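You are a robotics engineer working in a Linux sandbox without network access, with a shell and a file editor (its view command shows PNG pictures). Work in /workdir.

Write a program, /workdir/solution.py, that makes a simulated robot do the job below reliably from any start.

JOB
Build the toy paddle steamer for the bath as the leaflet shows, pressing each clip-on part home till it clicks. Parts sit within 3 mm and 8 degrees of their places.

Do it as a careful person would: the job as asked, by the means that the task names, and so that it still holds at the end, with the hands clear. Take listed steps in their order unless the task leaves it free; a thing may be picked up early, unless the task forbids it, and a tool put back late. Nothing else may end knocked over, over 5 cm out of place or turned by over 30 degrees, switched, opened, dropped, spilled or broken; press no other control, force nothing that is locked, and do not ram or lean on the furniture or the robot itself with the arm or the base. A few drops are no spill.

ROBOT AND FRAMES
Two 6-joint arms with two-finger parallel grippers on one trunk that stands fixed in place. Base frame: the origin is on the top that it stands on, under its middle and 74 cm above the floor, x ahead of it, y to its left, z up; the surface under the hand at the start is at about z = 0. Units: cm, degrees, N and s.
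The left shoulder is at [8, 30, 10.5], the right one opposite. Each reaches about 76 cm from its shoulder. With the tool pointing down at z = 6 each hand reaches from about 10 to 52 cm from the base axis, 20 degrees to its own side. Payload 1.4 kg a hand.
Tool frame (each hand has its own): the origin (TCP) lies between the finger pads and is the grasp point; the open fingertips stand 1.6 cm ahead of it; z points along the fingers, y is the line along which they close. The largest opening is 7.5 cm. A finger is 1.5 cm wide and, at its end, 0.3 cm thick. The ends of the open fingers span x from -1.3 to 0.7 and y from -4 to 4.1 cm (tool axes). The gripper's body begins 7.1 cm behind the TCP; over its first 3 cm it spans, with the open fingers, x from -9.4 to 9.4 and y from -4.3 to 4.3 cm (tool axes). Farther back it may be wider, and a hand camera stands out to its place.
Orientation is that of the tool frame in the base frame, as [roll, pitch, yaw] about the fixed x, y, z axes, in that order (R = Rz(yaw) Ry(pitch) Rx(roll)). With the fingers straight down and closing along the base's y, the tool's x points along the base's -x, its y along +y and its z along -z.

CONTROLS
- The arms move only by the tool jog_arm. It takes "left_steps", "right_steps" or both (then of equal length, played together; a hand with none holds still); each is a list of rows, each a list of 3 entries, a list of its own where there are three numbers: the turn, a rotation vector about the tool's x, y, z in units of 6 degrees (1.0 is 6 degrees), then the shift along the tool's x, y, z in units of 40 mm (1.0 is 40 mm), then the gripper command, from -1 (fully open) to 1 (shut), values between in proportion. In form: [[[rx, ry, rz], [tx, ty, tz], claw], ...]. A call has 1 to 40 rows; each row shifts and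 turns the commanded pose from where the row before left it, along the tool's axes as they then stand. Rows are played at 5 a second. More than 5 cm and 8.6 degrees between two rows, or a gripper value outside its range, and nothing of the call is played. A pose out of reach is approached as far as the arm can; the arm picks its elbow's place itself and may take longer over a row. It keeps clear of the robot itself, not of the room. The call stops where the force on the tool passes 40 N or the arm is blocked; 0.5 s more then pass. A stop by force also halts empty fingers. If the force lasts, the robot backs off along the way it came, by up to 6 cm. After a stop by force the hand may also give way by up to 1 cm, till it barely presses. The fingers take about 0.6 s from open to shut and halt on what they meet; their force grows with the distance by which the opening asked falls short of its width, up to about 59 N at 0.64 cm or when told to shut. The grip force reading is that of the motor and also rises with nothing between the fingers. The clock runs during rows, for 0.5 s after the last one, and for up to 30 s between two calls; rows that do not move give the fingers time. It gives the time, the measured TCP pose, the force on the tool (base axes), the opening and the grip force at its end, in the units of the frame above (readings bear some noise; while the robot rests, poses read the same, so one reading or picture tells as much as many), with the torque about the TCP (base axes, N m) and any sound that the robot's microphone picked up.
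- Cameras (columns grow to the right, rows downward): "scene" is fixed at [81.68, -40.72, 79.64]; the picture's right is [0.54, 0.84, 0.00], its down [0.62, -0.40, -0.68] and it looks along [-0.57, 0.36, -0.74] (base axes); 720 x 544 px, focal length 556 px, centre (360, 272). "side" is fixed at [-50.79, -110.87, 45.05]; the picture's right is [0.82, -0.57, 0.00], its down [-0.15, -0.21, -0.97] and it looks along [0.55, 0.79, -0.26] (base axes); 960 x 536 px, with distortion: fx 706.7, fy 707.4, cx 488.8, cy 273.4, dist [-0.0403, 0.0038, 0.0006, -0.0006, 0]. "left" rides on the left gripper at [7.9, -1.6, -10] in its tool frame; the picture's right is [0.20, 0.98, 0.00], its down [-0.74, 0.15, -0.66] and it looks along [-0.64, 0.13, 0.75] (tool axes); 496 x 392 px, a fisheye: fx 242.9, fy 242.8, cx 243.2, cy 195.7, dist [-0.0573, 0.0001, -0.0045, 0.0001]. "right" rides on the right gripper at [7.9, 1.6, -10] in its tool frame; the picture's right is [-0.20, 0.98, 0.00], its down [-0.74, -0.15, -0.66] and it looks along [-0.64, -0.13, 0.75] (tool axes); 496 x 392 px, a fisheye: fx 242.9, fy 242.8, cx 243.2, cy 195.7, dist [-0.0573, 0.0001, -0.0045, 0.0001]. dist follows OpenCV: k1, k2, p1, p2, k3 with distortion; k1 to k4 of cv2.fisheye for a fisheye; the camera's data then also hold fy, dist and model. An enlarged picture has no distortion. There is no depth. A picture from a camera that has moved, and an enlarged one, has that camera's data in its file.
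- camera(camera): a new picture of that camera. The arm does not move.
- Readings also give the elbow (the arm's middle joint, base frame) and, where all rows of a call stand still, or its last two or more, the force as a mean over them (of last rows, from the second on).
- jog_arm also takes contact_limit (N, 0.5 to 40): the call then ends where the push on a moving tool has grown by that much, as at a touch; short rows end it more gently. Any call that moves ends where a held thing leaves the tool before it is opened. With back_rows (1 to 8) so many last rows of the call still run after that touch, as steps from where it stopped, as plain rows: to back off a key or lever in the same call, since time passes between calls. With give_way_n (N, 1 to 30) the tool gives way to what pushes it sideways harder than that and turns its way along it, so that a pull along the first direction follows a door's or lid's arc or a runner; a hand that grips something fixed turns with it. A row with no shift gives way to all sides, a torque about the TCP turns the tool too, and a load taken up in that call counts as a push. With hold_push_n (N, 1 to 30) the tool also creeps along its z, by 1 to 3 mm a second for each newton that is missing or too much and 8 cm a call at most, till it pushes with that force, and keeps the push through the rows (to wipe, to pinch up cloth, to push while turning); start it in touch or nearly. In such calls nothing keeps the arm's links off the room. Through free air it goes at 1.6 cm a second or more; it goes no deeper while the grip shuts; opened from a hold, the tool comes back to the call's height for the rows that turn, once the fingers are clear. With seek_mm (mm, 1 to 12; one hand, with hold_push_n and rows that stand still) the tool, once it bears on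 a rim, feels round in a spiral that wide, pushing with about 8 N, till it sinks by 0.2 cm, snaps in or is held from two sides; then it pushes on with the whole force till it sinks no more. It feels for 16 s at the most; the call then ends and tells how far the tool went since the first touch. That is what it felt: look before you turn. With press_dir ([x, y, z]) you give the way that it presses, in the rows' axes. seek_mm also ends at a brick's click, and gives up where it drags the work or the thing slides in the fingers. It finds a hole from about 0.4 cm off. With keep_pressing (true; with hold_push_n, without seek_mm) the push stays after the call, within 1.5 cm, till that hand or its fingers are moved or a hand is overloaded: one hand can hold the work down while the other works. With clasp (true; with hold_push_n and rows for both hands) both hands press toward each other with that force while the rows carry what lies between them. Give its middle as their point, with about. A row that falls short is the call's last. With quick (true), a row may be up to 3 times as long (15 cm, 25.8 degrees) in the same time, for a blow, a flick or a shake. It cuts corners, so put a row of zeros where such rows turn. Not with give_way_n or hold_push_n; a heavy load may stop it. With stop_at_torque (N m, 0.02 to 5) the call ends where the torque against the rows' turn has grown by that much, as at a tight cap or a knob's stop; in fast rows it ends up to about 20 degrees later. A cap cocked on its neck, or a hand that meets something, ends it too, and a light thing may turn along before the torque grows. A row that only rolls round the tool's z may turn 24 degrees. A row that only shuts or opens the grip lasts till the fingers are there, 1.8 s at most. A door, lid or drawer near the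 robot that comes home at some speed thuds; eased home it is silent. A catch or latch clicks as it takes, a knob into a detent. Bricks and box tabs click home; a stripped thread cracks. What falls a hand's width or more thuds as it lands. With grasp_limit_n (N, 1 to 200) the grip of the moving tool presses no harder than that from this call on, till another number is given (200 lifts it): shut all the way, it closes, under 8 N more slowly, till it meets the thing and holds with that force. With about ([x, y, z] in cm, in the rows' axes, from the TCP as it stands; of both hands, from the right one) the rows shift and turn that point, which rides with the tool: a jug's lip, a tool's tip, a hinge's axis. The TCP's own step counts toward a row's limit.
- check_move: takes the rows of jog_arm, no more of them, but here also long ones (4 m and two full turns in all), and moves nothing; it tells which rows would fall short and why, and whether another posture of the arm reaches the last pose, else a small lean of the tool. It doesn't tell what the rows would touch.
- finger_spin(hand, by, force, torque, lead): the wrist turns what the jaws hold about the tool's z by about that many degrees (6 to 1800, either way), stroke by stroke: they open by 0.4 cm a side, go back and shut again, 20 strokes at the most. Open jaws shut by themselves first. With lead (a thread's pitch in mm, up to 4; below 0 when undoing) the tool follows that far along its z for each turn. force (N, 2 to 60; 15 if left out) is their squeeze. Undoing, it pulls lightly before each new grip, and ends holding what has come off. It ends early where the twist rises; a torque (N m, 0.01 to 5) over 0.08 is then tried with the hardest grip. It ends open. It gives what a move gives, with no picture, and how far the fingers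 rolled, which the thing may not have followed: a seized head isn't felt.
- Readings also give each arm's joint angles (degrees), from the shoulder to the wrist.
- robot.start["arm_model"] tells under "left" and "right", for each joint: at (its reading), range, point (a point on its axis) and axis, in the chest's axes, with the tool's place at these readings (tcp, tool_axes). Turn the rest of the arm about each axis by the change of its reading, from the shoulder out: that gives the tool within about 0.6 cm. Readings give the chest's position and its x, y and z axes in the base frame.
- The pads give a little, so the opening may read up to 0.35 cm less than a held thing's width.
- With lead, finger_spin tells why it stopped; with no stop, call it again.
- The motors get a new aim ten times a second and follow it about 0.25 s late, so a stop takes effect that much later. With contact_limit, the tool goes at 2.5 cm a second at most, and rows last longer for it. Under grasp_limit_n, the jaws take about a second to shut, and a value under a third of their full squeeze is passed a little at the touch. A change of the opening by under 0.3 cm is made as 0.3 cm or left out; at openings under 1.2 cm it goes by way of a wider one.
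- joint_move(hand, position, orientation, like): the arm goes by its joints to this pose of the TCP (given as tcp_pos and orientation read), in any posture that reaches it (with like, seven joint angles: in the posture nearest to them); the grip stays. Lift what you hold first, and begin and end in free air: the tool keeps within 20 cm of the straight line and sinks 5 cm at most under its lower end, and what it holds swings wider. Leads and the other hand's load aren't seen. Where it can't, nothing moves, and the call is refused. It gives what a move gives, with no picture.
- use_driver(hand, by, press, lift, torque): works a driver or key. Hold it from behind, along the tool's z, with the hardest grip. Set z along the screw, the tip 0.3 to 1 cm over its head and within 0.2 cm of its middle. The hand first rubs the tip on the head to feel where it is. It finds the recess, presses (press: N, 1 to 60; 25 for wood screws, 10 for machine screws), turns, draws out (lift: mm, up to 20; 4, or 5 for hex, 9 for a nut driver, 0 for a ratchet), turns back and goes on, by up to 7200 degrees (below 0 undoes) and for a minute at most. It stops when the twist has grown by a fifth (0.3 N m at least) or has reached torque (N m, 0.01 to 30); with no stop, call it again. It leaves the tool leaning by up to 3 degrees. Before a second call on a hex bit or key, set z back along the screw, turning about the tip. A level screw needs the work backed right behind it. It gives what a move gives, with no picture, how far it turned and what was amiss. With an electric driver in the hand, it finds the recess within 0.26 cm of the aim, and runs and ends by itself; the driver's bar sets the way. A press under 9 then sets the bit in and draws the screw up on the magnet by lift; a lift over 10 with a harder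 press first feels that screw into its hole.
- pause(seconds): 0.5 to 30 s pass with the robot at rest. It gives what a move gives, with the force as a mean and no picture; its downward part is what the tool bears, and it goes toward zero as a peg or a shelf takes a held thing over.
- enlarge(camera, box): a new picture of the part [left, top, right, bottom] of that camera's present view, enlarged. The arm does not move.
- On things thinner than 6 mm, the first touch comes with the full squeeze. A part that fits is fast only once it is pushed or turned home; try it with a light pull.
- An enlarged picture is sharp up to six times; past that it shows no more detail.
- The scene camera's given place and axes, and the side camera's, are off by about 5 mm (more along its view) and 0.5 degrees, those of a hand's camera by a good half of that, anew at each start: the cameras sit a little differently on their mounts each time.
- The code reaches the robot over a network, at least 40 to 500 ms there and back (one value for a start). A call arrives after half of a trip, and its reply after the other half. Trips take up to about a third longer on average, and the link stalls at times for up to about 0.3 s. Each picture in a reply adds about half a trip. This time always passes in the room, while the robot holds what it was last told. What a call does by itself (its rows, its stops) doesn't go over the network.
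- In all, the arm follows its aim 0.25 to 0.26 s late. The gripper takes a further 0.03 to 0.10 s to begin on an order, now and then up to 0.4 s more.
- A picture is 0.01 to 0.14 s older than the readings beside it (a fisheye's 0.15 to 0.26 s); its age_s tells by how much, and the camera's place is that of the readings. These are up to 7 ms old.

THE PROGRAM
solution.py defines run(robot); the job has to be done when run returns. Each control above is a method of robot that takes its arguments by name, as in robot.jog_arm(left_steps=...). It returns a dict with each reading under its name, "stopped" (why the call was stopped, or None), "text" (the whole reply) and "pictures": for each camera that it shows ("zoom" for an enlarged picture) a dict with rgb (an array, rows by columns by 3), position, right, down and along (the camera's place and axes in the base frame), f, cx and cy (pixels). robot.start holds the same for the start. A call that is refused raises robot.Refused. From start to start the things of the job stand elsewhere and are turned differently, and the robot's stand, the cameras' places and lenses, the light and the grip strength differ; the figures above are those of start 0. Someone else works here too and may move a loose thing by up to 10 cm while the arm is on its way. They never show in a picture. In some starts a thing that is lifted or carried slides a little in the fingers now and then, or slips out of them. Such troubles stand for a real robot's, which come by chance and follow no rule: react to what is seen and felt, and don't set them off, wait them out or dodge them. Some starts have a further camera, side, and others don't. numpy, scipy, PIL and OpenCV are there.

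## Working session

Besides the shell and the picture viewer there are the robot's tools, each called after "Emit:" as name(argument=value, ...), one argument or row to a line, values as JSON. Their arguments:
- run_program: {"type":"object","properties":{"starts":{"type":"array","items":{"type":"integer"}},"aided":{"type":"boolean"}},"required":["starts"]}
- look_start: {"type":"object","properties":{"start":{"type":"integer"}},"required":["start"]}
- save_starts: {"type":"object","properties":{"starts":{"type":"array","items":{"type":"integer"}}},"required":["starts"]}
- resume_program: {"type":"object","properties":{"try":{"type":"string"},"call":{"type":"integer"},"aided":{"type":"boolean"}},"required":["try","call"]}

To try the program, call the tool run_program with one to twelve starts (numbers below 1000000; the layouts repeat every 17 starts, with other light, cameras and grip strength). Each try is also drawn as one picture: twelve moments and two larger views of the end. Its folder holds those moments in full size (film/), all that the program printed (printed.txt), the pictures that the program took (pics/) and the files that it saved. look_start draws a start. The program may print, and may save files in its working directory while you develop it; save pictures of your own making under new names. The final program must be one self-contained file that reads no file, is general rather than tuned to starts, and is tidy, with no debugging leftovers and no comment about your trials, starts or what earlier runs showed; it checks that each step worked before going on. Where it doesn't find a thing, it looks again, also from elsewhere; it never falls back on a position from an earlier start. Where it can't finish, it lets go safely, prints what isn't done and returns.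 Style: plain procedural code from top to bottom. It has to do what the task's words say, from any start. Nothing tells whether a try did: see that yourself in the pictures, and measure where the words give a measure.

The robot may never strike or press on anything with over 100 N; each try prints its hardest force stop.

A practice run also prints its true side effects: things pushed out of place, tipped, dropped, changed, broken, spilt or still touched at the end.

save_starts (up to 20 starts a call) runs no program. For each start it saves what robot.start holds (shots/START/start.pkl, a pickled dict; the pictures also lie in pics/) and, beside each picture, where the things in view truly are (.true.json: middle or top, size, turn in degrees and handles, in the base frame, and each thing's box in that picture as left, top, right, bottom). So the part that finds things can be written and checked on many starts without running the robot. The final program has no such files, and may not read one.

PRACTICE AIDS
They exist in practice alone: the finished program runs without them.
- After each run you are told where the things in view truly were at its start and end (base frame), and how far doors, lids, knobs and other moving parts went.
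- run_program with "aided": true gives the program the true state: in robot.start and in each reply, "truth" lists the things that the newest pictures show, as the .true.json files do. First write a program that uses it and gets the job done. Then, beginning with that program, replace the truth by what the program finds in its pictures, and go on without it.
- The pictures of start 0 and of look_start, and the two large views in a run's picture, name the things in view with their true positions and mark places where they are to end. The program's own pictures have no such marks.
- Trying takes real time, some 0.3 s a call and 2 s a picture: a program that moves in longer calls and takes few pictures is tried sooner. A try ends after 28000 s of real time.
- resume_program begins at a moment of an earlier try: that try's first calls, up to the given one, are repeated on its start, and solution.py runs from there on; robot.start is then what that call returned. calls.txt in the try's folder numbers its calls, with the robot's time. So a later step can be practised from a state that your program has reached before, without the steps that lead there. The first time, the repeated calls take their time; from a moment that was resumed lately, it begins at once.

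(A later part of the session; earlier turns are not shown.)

Emit:
run_program(
  starts=[340,359,377,396,416,436,454,469,482,500,514,541],
)

```text
start 340: the program ran to its end; ended at 2107 s after 1238 calls; force stops 0; side effects: none; picture: runs/035_start340/film.png
truly, at the start (base frame, cm): ballast weight middle [45.0, 27.9, 2.1], turned 72.0 degrees; clockwork motor middle [39.2, 23.4, 3.6], turned 88.0 degrees; paddle shaft middle [38.4, 13.4, 3.5], turned -90.0 degrees; boat deck middle [16.9, -7.8, 1.9], turned -97.0 degrees; life ring middle [15.2, 23.1, 0.4], turned 155.0 degrees; life ring middle [19.9, 8.4, 1.3], turned 30.0 degrees; cargo barrel middle [38.0, 33.7, 0.8], turned 1.0 degrees; lookout basket middle [10.6, 14.1, 0.8], turned -42.0 degrees; winding knob middle [34.3, 22.8, 1.5], turned 138.0 degrees; boat cabin middle [40.0, -31.1, 2.9], turned -90.0 degrees; paddle guard middle [26.4, -29.5, 2.4], turned -90.0 degrees; boat funnel middle [43.5, -23.3, 1.9], turned 44.0 degrees; paddle guard middle [20.5, -36.0, 2.1], turned 71.0 degrees; boat funnel middle [45.8, -36.0, 1.8], turned -117.0 degrees; wheelhouse middle [24.9, -49.4, 1.3], turned 92.0 degrees; wheelhouse roof middle [31.4, -46.8, 1.4], turned -131.0 degrees
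truly, at the end (base frame, cm): ballast weight middle [37.5, -11.0, 2.6], turned 1.0 degrees; clockwork motor middle [37.4, -0.6, 4.1], turned 91.0 degrees; paddle shaft middle [37.5, -7.0, 4.0], turned -90.0 degrees; boat deck middle [37.4, -7.5, 5.7], turned -90.0 degrees; life ring middle [32.0, -7.1, 7.8], turned -7.0 degrees; life ring middle [43.0, -7.0, 7.8], turned -32.0 degrees; cargo barrel middle [37.5, -14.4, 6.6], turned 138.0 degrees; lookout basket middle [37.6, -17.1, 11.6], turned -114.0 degrees; winding knob middle [37.4, -0.6, 7.1], turned 91.0 degrees; boat cabin middle [37.4, -7.9, 7.3], turned -90.0 degrees; paddle guard middle [42.9, -7.0, 6.8], turned -90.0 degrees; boat funnel middle [37.4, -4.6, 10.6], turned 127.0 degrees; paddle guard middle [31.9, -7.0, 6.8], turned 90.0 degrees; boat funnel middle [37.4, -7.6, 10.6], turned 128.0 degrees; wheelhouse middle [37.5, -11.0, 9.8], turned 90.0 degrees; wheelhouse roof middle [37.5, -11.0, 11.5], turned 52.0 degrees

start 359: the program ran to its end; ended at 1703 s after 1195 calls; force stops 0; side effects: none; picture: runs/035_start359/film.png
truly, at the start (base frame, cm): ballast weight middle [36.2, 13.4, 2.1], turned -67.0 degrees; clockwork motor middle [46.0, 23.6, 3.2], turned -37.0 degrees; paddle shaft middle [43.4, 3.4, 3.5], turned -90.0 degrees; boat deck middle [28.6, -17.5, 2.5], turned -90.0 degrees; life ring middle [21.0, 18.2, 1.1], turned -104.0 degrees; life ring middle [22.3, 3.1, 1.3], turned -160.0 degrees; cargo barrel middle [45.8, 10.8, 2.2], turned -62.0 degrees; lookout basket middle [29.6, -1.3, 1.7], turned -46.0 degrees; winding knob middle [52.4, 8.8, 0.8], turned -38.0 degrees; boat cabin middle [47.2, -43.9, 2.9], turned 7.0 degrees; paddle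 guard middle [31.8, -42.2, 2.1], turned 51.0 degrees; boat funnel middle [40.8, -32.7, 1.9], turned 82.0 degrees; paddle guard middle [21.3, -41.9, 2.1], turned 146.0 degrees; boat funnel middle [38.9, -46.9, 1.9], turned 19.0 degrees; wheelhouse middle [50.8, -53.3, 2.4], turned 91.0 degrees; wheelhouse roof middle [37.4, -55.2, 1.7], turned 143.0 degrees
truly, at the end (base frame, cm): ballast weight middle [42.5, -21.0, 2.6], turned 2.0 degrees; clockwork motor middle [42.5, -10.5, 4.1], turned -90.0 degrees; paddle shaft middle [42.6, -17.0, 4.0], turned -90.0 degrees; boat deck middle [42.5, -17.6, 5.7], turned -90.0 degrees; life ring middle [37.1, -17.2, 7.8], turned 58.0 degrees; life ring middle [48.1, -17.1, 7.8], turned 136.0 degrees; cargo barrel middle [42.6, -24.6, 6.6], turned 177.0 degrees; lookout basket middle [42.5, -27.0, 11.6], turned -78.0 degrees; winding knob middle [42.5, -10.5, 7.1], turned 90.0 degrees; boat cabin middle [42.5, -18.0, 7.3], turned -90.0 degrees; paddle guard middle [37.0, -17.1, 6.8], turned 90.0 degrees; boat funnel middle [42.5, -17.7, 10.6], turned 158.0 degrees; paddle guard middle [48.0, -17.1, 6.8], turned -90.0 degrees; boat funnel middle [42.5, -14.7, 10.6], turned 152.0 degrees; wheelhouse middle [42.6, -21.1, 9.8], turned 91.0 degrees; wheelhouse roof middle [42.6, -21.1, 11.5], turned 170.0 degrees

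start 377: the program ran to its end; ended at 2969 s after 1843 calls; force stops 3, the hardest at 40 N; side effects: steamer toy funnel1 is still touched; picture: runs/035_start377/film.png
truly, at the start (base frame, cm): ballast weight middle [38.9, 33.0, 2.1], turned 57.0 degrees; clockwork motor middle [53.8, 27.6, 3.1], turned 14.0 degrees; paddle shaft middle [35.8, 14.9, 3.5], turned -98.0 degrees; boat deck middle [28.6, -2.5, 2.5], turned -90.0 degrees; life ring middle [31.0, 33.5, 1.3], turned -64.0 degrees; life ring middle [28.9, 26.5, 1.3], turned -120.0 degrees; cargo barrel middle [45.6, 21.9, 2.2], turned 139.0 degrees; lookout basket middle [15.4, 16.1, 0.8], turned -97.0 degrees; winding knob middle [43.9, 28.3, 1.5], turned 51.0 degrees; boat cabin middle [47.4, -25.0, 2.9], turned -90.0 degrees; paddle guard middle [31.4, -24.5, 2.4], turned -90.0 degrees; boat funnel middle [39.4, -22.0, 3.2], turned -90.0 degrees; paddle guard middle [23.9, -39.0, 2.1], turned 22.0 degrees; boat funnel middle [36.2, -34.1, 1.9], turned 70.0 degrees; wheelhouse middle [53.0, -26.6, 1.5], turned -176.0 degrees; wheelhouse roof middle [41.3, -36.4, 1.7], turned 101.0 degrees
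truly, at the end (base frame, cm): ballast weight middle [42.5, -6.1, 2.6], turned 90.0 degrees; clockwork motor middle [42.6, 4.2, 4.1], turned -90.0 degrees; paddle shaft middle [42.7, -2.2, 4.0], turned -90.0 degrees; boat deck middle [42.6, -2.7, 5.7], turned -90.0 degrees; life ring middle [31.1, 33.4, 1.3], turned -64.0 degrees; life ring middle [29.0, 26.4, 1.3], turned -120.0 degrees; cargo barrel middle [42.6, -9.7, 6.6], turned 115.0 degrees; lookout basket middle [15.4, 16.1, 0.8], turned -97.0 degrees; winding knob middle [42.6, 4.2, 7.1], turned 91.0 degrees; boat cabin middle [42.6, -3.2, 7.4], turned 90.0 degrees; paddle guard middle [48.1, -2.2, 6.8], turned -90.0 degrees; boat funnel middle [42.6, -3.5, 10.7], turned -25.0 degrees; paddle guard middle [37.1, -2.2, 6.8], turned 90.0 degrees; boat funnel middle [42.6, 0.1, 11.4], turned -81.0 degrees; wheelhouse middle [41.8, -6.3, 10.1], turned -83.0 degrees; wheelhouse roof middle [41.4, -36.5, 1.7], turned 100.0 degrees
CRASH RuntimeError: dev limit

start 396: the program ran to its end; ended at 2188 s after 1129 calls; force stops 0; side effects: none; picture: runs/035_start396/film.png
truly, at the start (base frame, cm): ballast weight middle [50.5, 44.9, 1.3], turned 90.0 degrees; clockwork motor middle [35.9, 37.5, 3.6], turned -28.0 degrees; paddle shaft middle [43.4, 23.4, 3.5], turned -90.0 degrees; boat deck middle [20.6, 2.1, 1.6], turned -169.0 degrees; life ring middle [29.9, 19.7, 1.3], turned -135.0 degrees; life ring middle [32.4, 45.9, 0.4], turned 63.0 degrees; cargo barrel middle [50.1, 34.2, 2.2], turned -108.0 degrees; lookout basket middle [19.9, 18.1, 0.8], turned 86.0 degrees; winding knob middle [43.3, 38.9, 1.5], turned 175.0 degrees; boat cabin middle [40.3, -23.6, 2.9],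 turned -46.0 degrees; paddle guard middle [30.4, -11.8, 2.1], turned -173.0 degrees; boat funnel middle [41.2, -14.8, 1.9], turned 23.0 degrees; paddle guard middle [15.3, -14.1, 1.2], turned -172.0 degrees; boat funnel middle [34.3, -39.0, 1.0], turned -101.0 degrees; wheelhouse middle [52.8, -28.9, 1.5], turned 2.0 degrees; wheelhouse roof middle [44.0, -36.6, 1.5], turned 76.0 degrees
truly, at the end (base frame, cm): ballast weight middle [50.0, 0.6, 2.6], turned 89.0 degrees; clockwork motor middle [11.1, 11.4, 2.7], turned 60.0 degrees; paddle shaft middle [49.9, 4.6, 4.0], turned -91.0 degrees; boat deck middle [20.5, 2.1, 1.3], turned -169.0 degrees; life ring middle [37.7, 21.6, 1.3], turned -136.0 degrees; life ring middle [32.4, 45.9, 0.4], turned 63.0 degrees; cargo barrel middle [58.1, 35.8, 2.2], turned -109.0 degrees; lookout basket middle [19.9, 18.1, 0.8], turned 86.0 degrees; winding knob middle [51.4, 40.6, 1.5], turned 174.0 degrees; boat cabin middle [47.2, -21.9, 2.9], turned -47.0 degrees; paddle guard middle [37.5, -9.9, 2.1], turned -174.0 degrees; boat funnel middle [48.3, -13.1, 1.9], turned 22.0 degrees; paddle guard middle [15.3, -14.1, 1.2], turned -172.0 degrees; boat funnel middle [34.3, -39.0, 1.0], turned -101.0 degrees; wheelhouse middle [59.6, -27.5, 1.5], turned -1.0 degrees; wheelhouse roof middle [47.5, -36.7, 0.8], turned -1.0 degrees
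CRASH RuntimeError: dev limit

start 416: the program ran to its end; ended at 1873 s after 1232 calls; force stops 0; side effects: none; picture: runs/035_start416/film.png
truly, at the start (base frame, cm): ballast weight middle [44.3, 24.9, 2.1], turned 60.0 degrees; clockwork motor middle [53.8, 25.0, 2.7], turned -103.0 degrees; paddle shaft middle [43.4, 13.4, 3.5], turned -90.0 degrees; boat deck middle [22.1, -4.1, 1.7], turned 148.0 degrees; life ring middle [21.0, 6.4, 1.1], turned 143.0 degrees; life ring middle [28.1, 34.8, 0.4], turned 142.0 degrees; cargo barrel middle [39.9, 23.3, 2.2], turned -176.0 degrees; lookout basket middle [19.8, 31.3, 0.8], turned 180.0 degrees; winding knob middle [50.2, 34.2, 0.6], turned -30.0 degrees; boat cabin middle [37.4, -39.8, 2.9], turned 89.0 degrees; paddle guard middle [31.4, -29.5, 2.4], turned -90.0 degrees; boat funnel middle [39.4, -27.0, 3.2], turned -90.0 degrees; paddle guard middle [21.9, -24.2, 2.1], turned -66.0 degrees; boat funnel middle [36.5, -31.6, 1.9], turned -4.0 degrees; wheelhouse middle [50.0, -38.0, 2.4], turned 106.0 degrees; wheelhouse roof middle [50.0, -46.8, 1.4], turned 178.0 degrees
truly, at the end (base frame, cm): ballast weight middle [42.4, -11.0, 2.6], turned 91.0 degrees; clockwork motor middle [42.4, -0.7, 4.1], turned -90.0 degrees; paddle shaft middle [42.4, -7.1, 4.0], turned -89.0 degrees; boat deck middle [42.5, -7.6, 5.7], turned -90.0 degrees; life ring middle [48.1, -7.1, 7.8], turned -22.0 degrees; life ring middle [37.1, -7.1, 7.8], turned 168.0 degrees; cargo barrel middle [42.6, -14.6, 6.6], turned 71.0 degrees; lookout basket middle [42.5, -17.1, 11.6], turned -33.0 degrees; winding knob middle [42.4, -0.7, 7.1], turned 94.0 degrees; boat cabin middle [42.5, -8.0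, 7.3], turned -90.0 degrees; paddle guard middle [48.0, -7.1, 6.8], turned -90.0 degrees; boat funnel middle [42.5, -7.7, 10.6], turned -57.0 degrees; paddle guard middle [37.0, -7.1, 6.8], turned 90.0 degrees; boat funnel middle [42.5, -4.7, 10.6], turned 173.0 degrees; wheelhouse middle [42.6, -11.1, 9.8], turned 90.0 degrees; wheelhouse roof middle [42.6, -11.1, 11.5], turned 1.0 degrees

start 436: the program ran to its end; ended at 2478 s after 1519 calls; force stops 0; side effects: none; picture: runs/035_start436/film.png
truly, at the start (base frame, cm): ballast weight middle [40.2, 34.9, 1.3], turned -114.0 degrees; clockwork motor middle [48.2, 34.3, 3.0], turned 149.0 degrees; paddle shaft middle [43.4, 13.4, 3.5], turned -90.0 degrees; boat deck middle [23.7, -7.9, 2.0], turned 178.0 degrees; life ring middle [25.3, 7.5, 1.3], turned -24.0 degrees; life ring middle [30.5, 32.4, 1.1], turned 147.0 degrees; cargo barrel middle [50.9, 25.4, 2.2], turned -157.0 degrees; lookout basket middle [9.1, 4.3, 0.8], turned 166.0 degrees; winding knob middle [38.7, 28.7, 1.5], turned -169.0 degrees; boat cabin middle [40.2, -42.0, 2.9], turned -69.0 degrees; paddle guard middle [31.4, -29.5, 2.4], turned -90.0 degrees; boat funnel middle [51.2, -12.5, 1.8], turned 90.0 degrees; paddle guard middle [23.1, -38.3, 2.1], turned -45.0 degrees; boat funnel middle [30.5, -17.3, 1.9], turned 126.0 degrees; wheelhouse middle [37.3, -27.3, 2.4], turned -160.0 degrees; wheelhouse roof middle [50.6, -46.9, 1.4], turned -13.0 degrees
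truly, at the end (base frame, cm): ballast weight middle [42.5, -11.0, 2.6], turned -90.0 degrees; clockwork motor middle [42.4, -0.7, 4.1], turned 90.0 degrees; paddle shaft middle [42.5, -7.0, 4.0], turned -89.0 degrees; boat deck middle [42.4, -7.5, 5.7], turned -90.0 degrees; life ring middle [47.8, -7.0, 7.8], turned -48.0 degrees; life ring middle [36.9, -7.1, 7.8], turned 64.0 degrees; cargo barrel middle [42.5, -14.5, 6.6], turned 129.0 degrees; lookout basket middle [42.6, -17.0, 11.6], turned -59.0 degrees; winding knob middle [42.4, -0.7, 7.1], turned 92.0 degrees; boat cabin middle [42.4, -7.9, 7.3], turned -90.0 degrees; paddle guard middle [47.9, -7.0, 6.8], turned -90.0 degrees; boat funnel middle [42.4, -4.6, 10.6], turned 53.0 degrees; paddle guard middle [36.9, -7.1, 6.8], turned 90.0 degrees; boat funnel middle [42.4, -7.6, 10.6], turned 173.0 degrees; wheelhouse middle [42.4, -11.0, 9.8], turned -90.0 degrees; wheelhouse roof middle [42.4, -11.0, 11.5], turned 156.0 degrees

start 454: the program ran to its end; ended at 2106 s after 1557 calls; force stops 0; side effects: none; picture: runs/035_start454/film.png
truly, at the start (base frame, cm): ballast weight middle [38.5, 43.2, 1.7], turned -149.0 degrees; clockwork motor middle [53.3, 30.3, 3.2], turned 139.0 degrees; paddle shaft middle [43.4, 23.4, 3.5], turned -90.0 degrees; boat deck middle [23.4, 7.6, 2.1], turned -6.0 degrees; life ring middle [20.7, 20.6, 0.9], turned 154.0 degrees; life ring middle [20.0, 29.0, 0.4], turned -150.0 degrees; cargo barrel middle [34.5, 40.9, 2.2], turned 167.0 degrees; lookout basket middle [14.2, 19.9, 0.8], turned 7.0 degrees; winding knob middle [44.7, 31.5, 1.5], turned -117.0 degrees; boat cabin middle [49.9, -22.3, 2.9], turned -2.0 degrees; paddle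 guard middle [31.4, -19.5, 2.4], turned -90.0 degrees; boat funnel middle [39.2, -13.8, 1.9], turned 134.0 degrees; paddle guard middle [20.2, -18.8, 1.8], turned 43.0 degrees; boat funnel middle [35.6, -19.6, 1.9], turned 131.0 degrees; wheelhouse middle [41.1, -37.0, 2.1], turned -173.0 degrees; wheelhouse roof middle [48.4, -28.6, 1.7], turned -83.0 degrees
truly, at the end (base frame, cm): ballast weight middle [42.4, -1.0, 2.6], turned -90.0 degrees; clockwork motor middle [42.4, 9.3, 4.1], turned 90.0 degrees; paddle shaft middle [42.5, 2.9, 4.0], turned -91.0 degrees; boat deck middle [42.5, 2.4, 5.7], turned -90.0 degrees; life ring middle [47.9, 2.9, 7.8], turned -128.0 degrees; life ring middle [37.1, 3.0, 7.8], turned 40.0 degrees; cargo barrel middle [42.5, -4.5, 6.6], turned 34.0 degrees; lookout basket middle [42.5, -7.0, 11.6], turned -162.0 degrees; winding knob middle [42.4, 9.3, 7.1], turned 92.0 degrees; boat cabin middle [42.5, 2.0, 7.3], turned -90.0 degrees; paddle guard middle [48.0, 2.9, 6.8], turned -90.0 degrees; boat funnel middle [42.5, 5.3, 10.6], turned 98.0 degrees; paddle guard middle [37.0, 2.9, 6.8], turned 90.0 degrees; boat funnel middle [42.5, 2.3, 10.6], turned 174.0 degrees; wheelhouse middle [42.5, -1.1, 9.8], turned -89.0 degrees; wheelhouse roof middle [42.5, -1.1, 11.5], turned 1.0 degrees

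start 469: the program ran to its end; ended at 1823 s after 1187 calls; force stops 0; side effects: none; picture: runs/035_start469/film.png
truly, at the start (base frame, cm): ballast weight middle [44.2, 15.1, 2.1], turned -4.0 degrees; clockwork motor middle [50.1, 11.6, 3.6], turned 95.0 degrees; paddle shaft middle [43.4, 3.4, 3.5], turned -90.0 degrees; boat deck middle [27.3, -11.9, 2.5], turned 83.0 degrees; life ring middle [20.0, 4.0, 0.4], turned 92.0 degrees; life ring middle [13.0, 6.2, 0.4], turned 142.0 degrees; cargo barrel middle [43.1, 19.2, 2.2], turned 82.0 degrees; lookout basket middle [19.9, 10.4, 1.1], turned 89.0 degrees; winding knob middle [37.5, 20.6, 1.5], turned 176.0 degrees; boat cabin middle [46.7, -41.1, 2.9], turned -121.0 degrees; paddle guard middle [34.0, -40.9, 2.1], turned 124.0 degrees; boat funnel middle [50.0, -27.2, 1.9], turned 166.0 degrees; paddle guard middle [17.1, -40.3, 1.2], turned 109.0 degrees; boat funnel middle [34.1, -57.7, 1.0], turned -84.0 degrees; wheelhouse middle [45.2, -57.3, 2.1], turned -138.0 degrees; wheelhouse roof middle [49.5, -50.5, 1.7], turned -92.0 degrees
truly, at the end (base frame, cm): ballast weight middle [42.5, -21.1, 2.6], turned 0.0 degrees; clockwork motor middle [42.5, -10.7, 4.1], turned 90.0 degrees; paddle shaft middle [42.6, -17.1, 4.0], turned -90.0 degrees; boat deck middle [42.5, -17.6, 5.7], turned -90.0 degrees; life ring middle [37.0, -17.1, 7.8], turned 177.0 degrees; life ring middle [47.9, -17.1, 7.8], turned -76.0 degrees; cargo barrel middle [42.5, -24.5, 6.6], turned -22.0 degrees; lookout basket middle [42.6, -27.0, 11.6], turned -83.0 degrees; winding knob middle [42.5, -10.7, 7.1], turned 91.0 degrees; boat cabin middle [42.5, -18.0, 7.3], turned -90.0 degrees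; paddle guard middle [37.0, -17.1, 6.8], turned 90.0 degrees; boat funnel middle [42.5, -14.7, 10.6], turned 113.0 degrees; paddle guard middle [48.0, -17.1, 6.8], turned 90.0 degrees; boat funnel middle [42.5, -17.7, 10.6], turned 83.0 degrees; wheelhouse middle [42.5, -21.1, 9.8], turned -89.0 degrees; wheelhouse roof middle [42.5, -21.1, 11.5], turned 104.0 degrees

start 482: the program ran to its end; ended at 1699 s after 1238 calls; force stops 0; side effects: none; picture: runs/035_start482/film.png
truly, at the start (base frame, cm): ballast weight middle [52.9, 28.9, 1.6], turned 93.0 degrees; clockwork motor middle [34.8, 33.9, 3.2], turned -136.0 degrees; paddle shaft middle [43.4, 13.4, 3.5], turned -90.0 degrees; boat deck middle [22.0, -8.7, 1.9], turned 53.0 degrees; life ring middle [4.5, 10.0, 0.4], turned -27.0 degrees; life ring middle [20.9, 35.2, 0.4], turned -154.0 degrees; cargo barrel middle [47.0, 26.8, 2.2], turned 165.0 degrees; lookout basket middle [31.3, 12.4, 1.7], turned 66.0 degrees; winding knob middle [40.6, 30.5, 1.5], turned -33.0 degrees; boat cabin middle [47.4, -30.0, 2.9], turned -90.0 degrees; paddle guard middle [37.2, -29.0, 2.1], turned -165.0 degrees; boat funnel middle [39.9, -23.8, 1.9], turned -28.0 degrees; paddle guard middle [25.9, -39.5, 2.1], turned 97.0 degrees; boat funnel middle [42.5, -50.2, 1.0], turned 131.0 degrees; wheelhouse middle [49.6, -45.6, 2.4], turned 134.0 degrees; wheelhouse roof middle [37.7, -36.3, 1.7], turned 157.0 degrees
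truly, at the end (base frame, cm): ballast weight middle [42.6, -11.1, 2.6], turned 90.0 degrees; clockwork motor middle [42.5, -0.7, 4.1], turned 90.0 degrees; paddle shaft middle [42.6, -7.1, 4.0], turned -90.0 degrees; boat deck middle [42.5, -7.6, 5.7], turned -90.0 degrees; life ring middle [47.9, -7.2, 7.8], turned -96.0 degrees; life ring middle [36.9, -7.2, 7.8], turned -49.0 degrees; cargo barrel middle [42.5, -14.6, 6.6], turned 57.0 degrees; lookout basket middle [42.5, -17.0, 11.6], turned 26.0 degrees; winding knob middle [42.5, -0.7, 7.1], turned 88.0 degrees; boat cabin middle [42.5, -8.0, 7.3], turned -90.0 degrees; paddle guard middle [37.0, -7.1, 6.8], turned 90.0 degrees; boat funnel middle [42.4, -4.7, 10.6], turned 173.0 degrees; paddle guard middle [48.0, -7.1, 6.8], turned 90.0 degrees; boat funnel middle [42.5, -7.7, 10.6], turned 40.0 degrees; wheelhouse middle [42.5, -11.1, 9.8], turned 90.0 degrees; wheelhouse roof middle [42.5, -11.1, 11.5], turned -17.0 degrees

start 500: the program ran to its end; ended at 2076 s after 1472 calls; force stops 0; side effects: none; picture: runs/035_start500/film.png
truly, at the start (base frame, cm): ballast weight middle [53.9, 38.0, 1.3], turned -56.0 degrees; clockwork motor middle [47.4, 26.0, 3.6], turned -90.0 degrees; paddle shaft middle [43.4, 18.4, 3.5], turned -90.0 degrees; boat deck middle [28.6, -2.5, 2.5], turned -90.0 degrees; life ring middle [28.8, 26.9, 1.3], turned -35.0 degrees; life ring middle [29.2, 41.8, 0.4], turned -105.0 degrees; cargo barrel middle [36.8, 29.6, 2.2], turned 142.0 degrees; lookout basket middle [14.4, 16.1, 0.8], turned -161.0 degrees; winding knob middle [38.2, 34.9, 1.5], turned -87.0 degrees; boat cabin middle [47.4, -25.0, 2.9], turned -90.0 degrees; paddle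 guard middle [31.4, -24.5, 2.4], turned -90.0 degrees; boat funnel middle [42.0, -24.9, 1.9], turned -80.0 degrees; paddle guard middle [16.2, -4.9, 1.2], turned 85.0 degrees; boat funnel middle [40.6, -34.5, 1.9], turned 22.0 degrees; wheelhouse middle [36.7, -40.4, 2.4], turned 48.0 degrees; wheelhouse roof middle [49.8, -42.3, 1.3], turned 49.0 degrees
truly, at the end (base frame, cm): ballast weight middle [42.4, -6.0, 2.6], turned 2.0 degrees; clockwork motor middle [42.4, 4.3, 4.1], turned -89.0 degrees; paddle shaft middle [42.6, -2.1, 4.0], turned -89.0 degrees; boat deck middle [42.5, -2.6, 5.7], turned -90.0 degrees; life ring middle [48.0, -2.1, 7.8], turned -148.0 degrees; life ring middle [37.1, -2.1, 7.8], turned 157.0 degrees; cargo barrel middle [42.6, -9.5, 6.6], turned -136.0 degrees; lookout basket middle [42.5, -12.1, 11.6], turned 142.0 degrees; winding knob middle [42.4, 4.3, 7.1], turned 89.0 degrees; boat cabin middle [42.5, -3.0, 7.3], turned -90.0 degrees; paddle guard middle [48.0, -2.0, 6.8], turned -90.0 degrees; boat funnel middle [42.5, 0.3, 10.6], turned 99.0 degrees; paddle guard middle [37.0, -2.1, 6.8], turned 90.0 degrees; boat funnel middle [42.5, -2.7, 10.6], turned 173.0 degrees; wheelhouse middle [42.5, -6.1, 9.8], turned 91.0 degrees; wheelhouse roof middle [42.5, -6.1, 11.5], turned -127.0 degrees

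start 514: the program ran to its end; ended at 2016 s after 1299 calls; force stops 0; side effects: none; picture: runs/035_start514/film.png
truly, at the start (base frame, cm): ballast weight middle [32.5, 15.8, 2.1], turned 106.0 degrees; clockwork motor middle [47.3, 28.6, 3.6], turned 102.0 degrees; paddle shaft middle [43.4, 13.4, 3.5], turned -90.0 degrees; boat deck middle [28.6, -7.5, 2.5], turned -90.0 degrees; life ring middle [16.5, 7.7, 0.4], turned 96.0 degrees; life ring middle [10.0, 16.0, 0.4], turned 135.0 degrees; cargo barrel middle [52.5, 17.4, 1.3], turned -107.0 degrees; lookout basket middle [27.3, 31.3, 1.7], turned 3.0 degrees; winding knob middle [38.3, 26.5, 1.5], turned -157.0 degrees; boat cabin middle [47.6, -33.1, 2.9], turned 79.0 degrees; paddle guard middle [36.3, -36.2, 2.1], turned 179.0 degrees; boat funnel middle [50.0, -18.0, 1.9], turned 164.0 degrees; paddle guard middle [17.1, -19.4, 1.2], turned 140.0 degrees; boat funnel middle [45.2, -43.7, 1.9], turned -33.0 degrees; wheelhouse middle [50.6, -42.6, 2.4], turned 161.0 degrees; wheelhouse roof middle [31.9, -24.6, 1.7], turned 23.0 degrees
truly, at the end (base frame, cm): ballast weight middle [42.4, -10.9, 2.6], turned -179.0 degrees; clockwork motor middle [42.5, -0.5, 4.1], turned 90.0 degrees; paddle shaft middle [42.4, -6.9, 4.0], turned -90.0 degrees; boat deck middle [42.4, -7.5, 5.7], turned -90.0 degrees; life ring middle [47.9, -7.0, 7.8], turned 38.0 degrees; life ring middle [36.9, -6.9, 7.8], turned -53.0 degrees; cargo barrel middle [42.4, -14.4, 6.6], turned -179.0 degrees; lookout basket middle [42.5, -16.9, 11.6], turned 135.0 degrees; winding knob middle [42.5, -0.5, 7.1], turned 91.0 degrees; boat cabin middle [42.4, -7.9, 7.3], turned -90.0 degrees; paddle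 guard middle [36.9, -7.0, 6.8], turned 90.0 degrees; boat funnel middle [42.4, -4.6, 10.6], turned 112.0 degrees; paddle guard middle [47.9, -7.0, 6.8], turned 90.0 degrees; boat funnel middle [42.4, -7.6, 10.6], turned 173.0 degrees; wheelhouse middle [42.4, -11.0, 9.8], turned -89.0 degrees; wheelhouse roof middle [42.4, -11.0, 11.5], turned -5.0 degrees

start 541: the program ran to its end; ended at 2101 s after 1164 calls; force stops 0; side effects: none; picture: runs/035_start541/film.png
truly, at the start (base frame, cm): ballast weight middle [51.6, 33.5, 1.6], turned 84.0 degrees; clockwork motor middle [44.8, 24.5, 3.6], turned -43.0 degrees; paddle shaft middle [43.4, 13.4, 3.5], turned -90.0 degrees; boat deck middle [21.5, 2.8, 1.9], turned 32.0 degrees; life ring middle [19.6, 10.7, 0.4], turned 106.0 degrees; life ring middle [25.0, 25.8, 1.3], turned -62.0 degrees; cargo barrel middle [37.4, 26.6, 2.2], turned 125.0 degrees; lookout basket middle [17.2, 35.6, 0.8], turned -127.0 degrees; winding knob middle [41.9, 32.8, 1.0], turned 178.0 degrees; boat cabin middle [47.4, -30.0, 2.9], turned -90.0 degrees; paddle guard middle [31.4, -29.5, 2.4], turned -90.0 degrees; boat funnel middle [39.4, -27.0, 3.2], turned -90.0 degrees; paddle guard middle [24.3, -39.6, 2.1], turned -52.0 degrees; boat funnel middle [47.6, -48.9, 1.0], turned -107.0 degrees; wheelhouse middle [37.7, -41.7, 2.4], turned -12.0 degrees; wheelhouse roof middle [43.0, -47.3, 1.3], turned 148.0 degrees
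truly, at the end (base frame, cm): ballast weight middle [42.4, -11.0, 2.6], turned -89.0 degrees; clockwork motor middle [42.5, -0.7, 4.1], turned -90.0 degrees; paddle shaft middle [42.5, -7.1, 4.0], turned -90.0 degrees; boat deck middle [42.4, -7.6, 5.7], turned -90.0 degrees; life ring middle [47.9, -7.0, 7.8], turned 144.0 degrees; life ring middle [37.0, -7.1, 7.8], turned -23.0 degrees; cargo barrel middle [42.5, -14.6, 6.6], turned -5.0 degrees; lookout basket middle [42.5, -17.1, 11.6], turned -45.0 degrees; winding knob middle [42.5, -0.7, 7.1], turned 92.0 degrees; boat cabin middle [42.4, -8.0, 7.3], turned -90.0 degrees; paddle guard middle [47.9, -7.1, 6.8], turned -90.0 degrees; boat funnel middle [42.4, -7.7, 10.6], turned -71.0 degrees; paddle guard middle [36.9, -7.1, 6.8], turned 90.0 degrees; boat funnel middle [42.4, -4.7, 10.6], turned -126.0 degrees; wheelhouse middle [42.5, -11.1, 9.8], turned -89.0 degrees; wheelhouse roof middle [42.5, -11.1, 11.5], turned -29.0 degrees
```

```bash
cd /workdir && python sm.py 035
```

```text
== 035_start340
   395 deck: P3 g S m S m S on? OK
   657 barrel: P5s g P2 g on? OK
   777 knob: P8 g m S SNAP on? OK
   1022 guard: P6s g P2 g SNAP on? OK
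   1125 wheelhouse: P6s g P4s g P2 g SNAP on? OK
   1354 funnel: P7 g m S SNAP on? OK
   1502 ring: NP NP PUSH P5 g on? OK
   1703 basket: P2 na P3 g on? OK
   1775 flag: P16s P16s g P12s P12s g m m on? on? P3 g SNAP on? OK
   2040 look_over: on? on? on?
== 035_start359
   152 motor: P4 g PB P2 g on? OK
   399 deck: P3 g S m S on? OK
   538 lantern: P4 g m SNAP on? OK
   666 knob: P26s P26s P26s g P12s P12s P12s g P8 g SNAP on? OK
   838 cabin: P5 LOST-cabi P2 g SNAP on? OK
   906 guard: P7s P10 g P2 P10 g SNAP on? OK
   1199 funnel: P7 g m SNAP on? OK
   1329 ring: P4 na P4 na P5 na g on? OK
   1496 flag: P18s P18s g P13s P13s g on? on? P4 g SNAP on? OK
   1655 look_over: on? on? on?
== 035_start377
   291 deck: P4 g S m on? OK
   507 barrel: P3 g on? on? OK
   570 knob: P12s P12s P12s P12s g P7 g SNAP on? OK
   691 cabin: P2 g on? PRESS STOP@800 on? PRESS on? P2 g m S m S on? PRESS STOP@1041 on? PRESS STOP@1064 on? OK
   1067 guard: P3 P8s g m SNAP on? OK
   1145 guard: P7s g P2 g SNAP on? OK
   1255 wheelhouse: P3 g on? PRESS on? PRESS on? P2 g m m m on? PRESS on? on? P2 g on? PRESS on? PRESS on? OK
   1743 funnel: P4 P2 g m S m S m S m S SNAP on? OK
   1918 funnel: P4 g m S m S m PB P2 g m S m S m S m PB P3 g m S m PB P2 g m S m PB P3 g m S m PB P3 g m S m PB P2 g m S m PB P3 g CRASH
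== 035_start396
   346 ballast: P8s g P6s P5s P4 P6s g P3 g on? OK
   654 deck: P4 g PB LOST-guar
   717 look_over: on? on? LOST-moto on? on? on? LOST-shaf FAIL
   749 look_over: on?
   754 motor: P5s LOST-moto P2 g PB LOST-knob P23s P23s P23s P23s P23s P23s P23s P21s P21s P21s P21s P21s P21s LOST-flag g NP P2 g PB P2 g PB P2 g PB P2 g PB P2 CRASH
== 035_start416
   200 ballast: P6s P5 P7s g PB P5 g m on? OK
   414 deck: P4 g S on? OK
   665 knob: P11s P11s g P8 g SNAP on? OK
   911 guard: P9s g SLIP cut DROP LOST-guar P9s g P6s g P2 g SNAP on? OK
   1246 funnel: P4 g m SNAP on? OK
   1326 ring: P4 P8 SLIP g on? OK
   1385 ring: P5 g m on? OK
   1517 basket: P5s g P3 g on? OK
   1636 flag: P18s P18s g P14s P14s g on? on? P4 g SNAP on? OK
   1829 look_over: on? on? on?
== 035_start436
   153 motor: pdeck6s g pfunn6s g P3 g on? OK
   322 ballast: P8s g P6s P6s g PB P8s g P6s g PB P7s g P6s NP NP P5s P5s P5s P6s g PB P6s P7s P6s g FAIL
   963 look_over: on?
   1115 deck: P3 g S m S m S on? OK
   1305 lantern: P4 g m S SNAP on? OK
   1442 knob: P8 g m S SNAP on? OK
   1542 cabin: P3s g P2 g SNAP on? OK
   1736 guard: P6s G! P6s g P2 g SNAP on? OK
   2406 look_over: on? on? on?
== 035_start454
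   149 motor: pdeck7s g P3 g on? OK
   361 deck: P4 g SLIP DROP LOST-deck
   378 look_over: on? on? on? on? FAIL
   393 look_over: on? on?
   398 ballast: NP P5 NP PUSH NP NP NP P3 g on? OK
   600 deck: P5 g S on? on? OK
   667 mast: P2 P2 g m S SNAP on? OK
   844 knob: P9s g m on? P2 g on? PRESS SNAP on? OK
   967 cabin: P4s g THUD SLIP cut DROP LOST-cabi P2 g SNAP on? OK
   1136 guard: P6s g P2 g SNAP on? OK
   1349 funnel: P6s g P3 g SLIP cut DROP LOST-funn P3 g SNAP on? OK
   1494 ring: P4 SLIP g on? OK
   1543 ring: NP NP PUSH P5 g on? OK
   1771 flag: P18s P18s g P14s P14s P18s P18s g P14s P14s g m m m on? on? P3 g SNAP on? OK
   2059 look_over: on? on? on?
== 035_start469
   187 ballast: P5s P5s g P3 g on? on? OK
   398 deck: P3 g S on? OK
   519 lantern: P7s g P4 g m SNAP on? OK
   647 barrel: P4s g P2 g on? OK
   759 knob: P8 g m S SNAP on? OK
   1175 funnel: P8 P10 P8s NP P7s g P3 g SNAP on? OK
   1548 flag: P18s P18s g P14s P14s g m on? on? P4 g SNAP on? OK
   1746 look_over: on? on? on?
== 035_start482
   482 knob: P9 g m S SNAP on? OK
   621 guard: P8s P10 SLIP G! P8 P10 g SNAP on? OK
   708 guard: P9 LOST-guar P10s g P6s g P2 g SNAP on? OK
   908 funnel: P6s P4 g m SNAP on? OK
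   984 funnel: P6s g P4 g SNAP on? OK
   1194 roof: P5 LOST-roof P4 g SNAP on? OK
   1317 basket: P3 BLK P4 g on? OK
   1390 flag: P21s P21s g P13s P13s P18s P18s g P14s P14s g m on? on? P3 g SNAP on? OK
   1639 look_over: on? on? on?
== 035_start500
   156 ballast: P8s LOST-ball P4 P8s g P6s P4 NP P6s g P6s P7s g PB P6s g P3 g on? OK
   630 deck: P4 g S on? OK
   788 barrel: P3 g m S m PB P3 g on? OK
   962 knob: P9s g on? P2 g SNAP on? OK
   1125 guard: P3 P8 g m SNAP on? OK
   1292 funnel: P6s P4 g m SNAP on? OK
   1361 funnel: P5s g P3 g SNAP on? OK
   1567 roof: P3 g m S m PB P4 g SNAP on? OK
   1838 flag: P17s P17s g P13s P13s g on? on? P3 g SNAP on? OK
   2014 look_over: on? on? on?
== 035_start514
   232 ballast: P7s g P3 g on? OK
   351 shaft: P3 g m m on? OK
   475 deck: P3 g S m S m S on? OK
   771 knob: P11s P11s P11s P11s g P8 g SNAP on? OK
   969 guard: P7s P7s g P3 P7s g SNAP on? OK
   1100 guard: P6s P6s g P2 g SNAP on? OK
   1362 funnel: P7s g P4 g SNAP on? OK
   1526 ring: P4 BLK P4 SLIP g on? OK
   1653 basket: P5s g P2 g on? OK
   1773 flag: P18s P18s g P13s P13s g on? on? P3 g SNAP on? OK
   1970 look_over: on? on? on?
== 035_start541
   238 ballast: P5 g m S on? OK
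   431 deck: P4 g S on? OK
   582 lantern: P8s g P4 g SNAP on? OK
   785 knob: P11s P11s g P8 g SNAP on? OK
   1002 guard: P3 P6s g m SNAP S on? OK
   1096 guard: P6s G! P6s g P2 g SNAP on? OK
   1248 wheelhouse: P2 LOST-whee P2 g SNAP on? OK
   1420 funnel: P6s g P4 g m SNAP on? OK
   1595 ring: P7 P5 SLIP g on? OK
   1819 basket: P5s g P2 g on? OK
   2040 look_over: on? on? on?
```

```bash
cd /workdir && cat lg.sh; W=200 ./lg.sh 035_start377 0 150 'zzzz' | head -120
```

```text
#!/bin/bash
# lg.sh RUN from to [extra -v pattern]
f=$(ls -d runs/*$1 | tail -1)/log.txt
awk -v a=${2:-0} -v b=${3:-99999} '$1+0>=a && $1+0<=b' $f | grep -v "z of: .[-0-9., ]*.\".$\|ODD jog_arm [0-9]* ..stops so far[^,]*, the hardest at [0-9]* N.. ..stops so far.. None\|  pic \|rested\|candidate\|travel.*short 0\|travel.*short [1-9]${4:+\|$4}" | sed -E 's/ c[0-9]+ / /; s/\[ +/[/g; s/  +/ /g' | cut -c1-${W:-170}
 7.0 #4 mount left 0.75 [-0.16 0.01 0.14]
 9.1 #7 hull 0.75 0.79
 9.1 #7 locate left reach 1.20 support 0.68 n 697 [0.1 2.07 0.11] [-0.07 0.06 -0.88] chi 0.9
 12.8 #9 locate left reach 1.20 support 0.66 n 522 [-0.57 0.51 -0.07] [0.06 -0.16 0.3 ] chi 2.0
 16.5 #11 locate left reach 0.67 support 0.78 n 513 [-0.18 0.24 -0.07] [-0.12 -0.07 -0.01] chi 0.8
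 21.7 #13 locate left reach 0.60 support 0.65 n 498 [-0.05 -0.02 0.04] [0.1 0.14 0.04] chi 1.3
 25.4 #15 locate left reach 0.50 support 0.64 n 459 [-0.33 0.08 -0.12] [-0.13 -0.06 0.04] chi 2.9
 25.4 #15 errors [-1.5 0.23 -0.16 -1.64 1.53 -0.72 0.33 -0.48 -0.09] [-1.03 0.78 -0.09] [0.01 0.1 -0.02] [0.18 -0.01 -0.12]
 29.5 #18 locate left reach 0.48 support 0.75 n 689 [0.14 -0.1 -0.25] [-0.01 0.07 0.04] chi 2.0
 29.5 #19 identify [27.96 -1.46 1.5 ] [('deck', '0.76')]
 29.5 #20 identify [36.47 -34.65 1.5 ] [('funnel', '0.76'), ('roof', '0.81')]
 29.5 #21 identify [43.08 14.03 1.5 ] [('funnel', '0.39'), ('shaft', '0.26')]
 29.5 #22 identify [31.13 16.28 1.5 ] [('funnel', '0.40'), ('shaft', '0.69')]
 29.5 #23 identify [46.24 -26.25 1.5 ] [('cabin', '0.62')]
 29.5 #24 identify [30.48 -24.52 1.5 ] [('guard', '0.74'), ('knob', '0.41')]
 29.5 #25 identify [21.36 -39.53 1.5 ] [('guard', '0.39'), ('knob', '0.35')]
 29.5 #26 identify [43.78 28.21 1.5 ] [('guard', '0.35'), ('knob', '0.63')]
 29.5 #27 identify [54.38 27.99 1.5 ] [('motor', '0.63')]
 29.5 #28 identify [34.86 -34.81 1.5 ] [('funnel', '0.70')]
 29.5 #29 identify [39.69 -24.11 1.5 ] [('funnel', '0.79')]
 29.5 #30 identify [30.69 33.69 1.5 ] [('ring', '0.73')]
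 29.5 #31 identify [28.54 26.73 1.5 ] [('ring', '0.71')]
 29.5 #32 identify [39.08 23.51 1.5 ] [('flag', '0.79')]
 29.5 #33 identify [46.66 22.35 1.5 ] [('barrel', '0.75')]
 29.5 #34 identify [5. -18.39 1.5 ] [('basket', '0.29')]
 29.5 #35 identify [36.17 37.57 1.5 ] [('basket', '0.39'), ('lantern', '0.66')]
 29.5 #36 identify [14.93 16.81 1.5 ] []
 29.5 #37 identify [38.06 32.33 1.5 ] [('basket', '0.25')]
 29.5 #38 identify [38.27 32.73 1.5 ] [('ballast', '0.73')]
 49.5 #40 locate left reach 0.64 support 0.79 n 700 [0.47 -0.22 -0.07] [-0.05 0. 0.16] chi 3.5
 52.3 #42 locate left reach 0.63 support 0.82 n 844 [0.63 -0.27 0.21] [-0.13 0.01 0.19] chi 7.6
 55.4 #44 locate left reach 0.49 support 0.79 n 598 [0.02 0.26 -0.19] [-0.03 0.13 0.04] chi 2.7
 55.4 #45 identify [11.74 36.08 1.5 ] [('basket', '0.27')]
 55.4 #46 identify [14.93 16.61 1.5 ] [('basket', '0.49')]
 60.6 #48 locate left reach 0.50 support 0.80 n 442 [0.39 -0.32 0.04] [0.08 0.17 -0.02] chi 4.4
 60.6 #49 identify [14.04 31.64 1.5 ] [('basket', '0.25')]
 60.6 #50 identify [0.41 -8.09 1.5 ] [('basket', '0.25')]
 60.6 #51 identify [13.8 29.44 1.5 ] []
 72.2 #54 mount right 0.78 [-0.45 -0.51 0.37]
 74.3 #57 hull 0.76 0.80
 74.3 #57 locate right reach 1.20 support 0.72 n 591 [1.84 0.94 2.39] [0.19 0.94 0.48] chi 2.1
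 77.6 #59 locate right reach 1.02 support 0.79 n 364 [0.31 0.14 0.34] [-0.29 0.18 -0.02] chi 2.6
 81.2 #61 locate right reach 0.71 support 0.83 n 515 [-0.3 -0.01 -0.3 ] [0.08 -0.22 0.03] chi 1.8
 86.4 #63 locate right reach 0.59 support 0.79 n 408 [0.08 0.09 -0.01] [-0.12 0.15 0.15] chi 2.5
 90.0 #65 locate right reach 0.50 support 0.78 n 321 [-0.06 -0.05 0.11] [-0.06 -0.13 -0.04] chi 1.8
 90.0 #65 errors [-0.47 -0.31 0.54 -0.16 -2.26 0.6 -0.48 -0.37 -0.03] [-1.31 1.11 -0.16] [0.1 0.28 -0.01] [0.48 0.51 -0.35]
 94.1 #68 locate right reach 0.49 support 0.79 n 591 [-0.1 -0.23 -0.01] [0.03 -0.05 -0.02] chi 1.2
 94.1 #69 identify [25.63 -36.22 1.5 ] [('guard', '0.13')]
 94.1 #70 identify [53.43 -27. 1.5 ] [('wheelhouse', '0.37')]
 94.1 #71 identify [14.91 15.81 1.5 ] [('basket', '0.64')]
 99.1 #73 locate right reach 0.63 support 0.77 n 684 [-0.66 0.01 0.02] [0.02 0.02 0.18] chi 5.6
 99.1 #74 identify [21.99 -38.15 1.5 ] [('guard', '0.68')]
 99.1 #75 identify [52.64 -26.38 1.5 ] [('wheelhouse', '0.71')]
 103.2 #77 locate right reach 0.64 support 0.84 n 686 [-0.73 -0.24 -0.17] [-0.04 -0.05 0.15] chi 6.4
 106.2 #79 locate right reach 0.49 support 0.81 n 593 [-0.21 0.03 -0.01] [-0. -0.07 0.03] chi 0.9
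 110.2 #81 locate right reach 0.51 support 0.80 n 388 [-0.49 -0.29 0.33] [-0.08 -0.05 -0.02] chi 10.3
 110.2 #81 lead mast 0.60 [30.85 -35.13 5.5 ]
 117.6 #83 locate right reach 0.59 support 0.81 n 653 [0.38 0.1 -0.22] [-0.22 0.04 0.17] chi 6.8
 117.6 #84 identify [30.85 -35.13 5.5 ] [('mast', '0.72')]
 117.6 #84 saved w00.pkl call 84
 117.6 #84 STEP 0 motor rss ['201800', '146460']
 117.6 #84 plan motor take 0.91 (best 0.81) put 1.69 total 2.60 (seat best 1.15) h 0 g 2226 2.80 end 0 1 [41.68 4.55 1.4 ] 1.00
 122.8 #86 allowed? every row is in reach
 122.8 #86 hover 0.00 [1.6 1.6 1.6 1.6 1.6 1.6 1.6 1.6 1.6 1.6]
 132.5 #90 locate left reach 0.49 support 0.86 n 1025 [0.32 0.02 0.09] [0. -0.06 -0.05] chi 2.6
 132.5 #91 refit motor support 0.76 n 606 [-1.07 0.6 -0.7 ] [0.51 0.14 -0.13]
 132.5 #91 off [-0.69 -0.1 1.42] gap 1.42 spare 2.2 True
 136.1 #93 refit motor support 0.66 n 679 [0.24 0.04 0.3 ] [0.03 0.05 -0.05]
 136.1 #93 off [0.02 -0.03 0.1 ] gap 1.41 spare 2.2 True
 140.3 #95 down 0.29 [-0.13 0. 0.31] [7.1 -0.6 1.2]
 141.4 #96 down 0.00 [0.03 0.01 0.17] [4.9 -0.5 2.5]
 142.4 #97 at grasp [0.02 -0. 0.02] [5.8 -0.2 0.5]
 145.0 #99 closed gap 2.70 width 2.80 56.40 [-3.5 1. -0.3]
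 146.1 #101 refit motor support 0.70 n 580 [-0.27 0.9 0.16] [0.1 0.02 0.22]
 146.1 #101 grip off plan [0.02 1.05 -0.19] [-0.14 -0.01 -0.16]
 146.1 #101 suited turn 0.02 gap 0.30 free 35.1
 146.1 #101 hover 3.00 [0.6 0.6 0.6 0.6 0.77 1.14 1.57 1.6 1.6 1.6 ]
 File "solution.py", line 2909, in run
 _run(Spy(robot))
 ~~~~^^^^^^^^^^^^
 File "solution.py", line 2885, in run
 build(world)
 ~~~~~^^^^^^^
 File "solution.py", line 2776, in build
 done = do_step(world, step)
 File "solution.py", line 2740, in do_step
 carry(world, move)
 ~~~~~^^^^^^^^^^^^^
 File "solution.py", line 2509, in carry
 elif fits and fit_on(world, move, end):
 ~~~~~~^^^^^^^^^^^^^^^^^^
 File "solution.py", line 2437, in fit_on
 off = touch = off_seat()
 ~~~~~~~~^^
 File "solution.py", line 2412, in off_seat
 look_in_hand(world, arm)
 ~~~~~~~~~~~~^^^^^^^^^^^^
 File "solution.py", line 2014, in look_in_hand
 view = hand_view(arm, middle_of(kind, expected), SHAPES[kind]["radius"] + 1.5)
 File "solution.py", line 1199, in hand_view
 reply = arm["robot"].enlarge(camera=arm["hand"], box=[int(v) for v in np.r_[middle - half, middle + half]])
 File "solution.py", line 2856, in call
 if self.n > DEV.get("limit", 1e9) or os.path.exists("/workdir/STOP") or os.path.exists("STOP"): raise RuntimeError("dev limit")
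 ^^^^^^^^^^^^^^^^^^^^^^^^^^^^^^^
RuntimeError: dev limit
```

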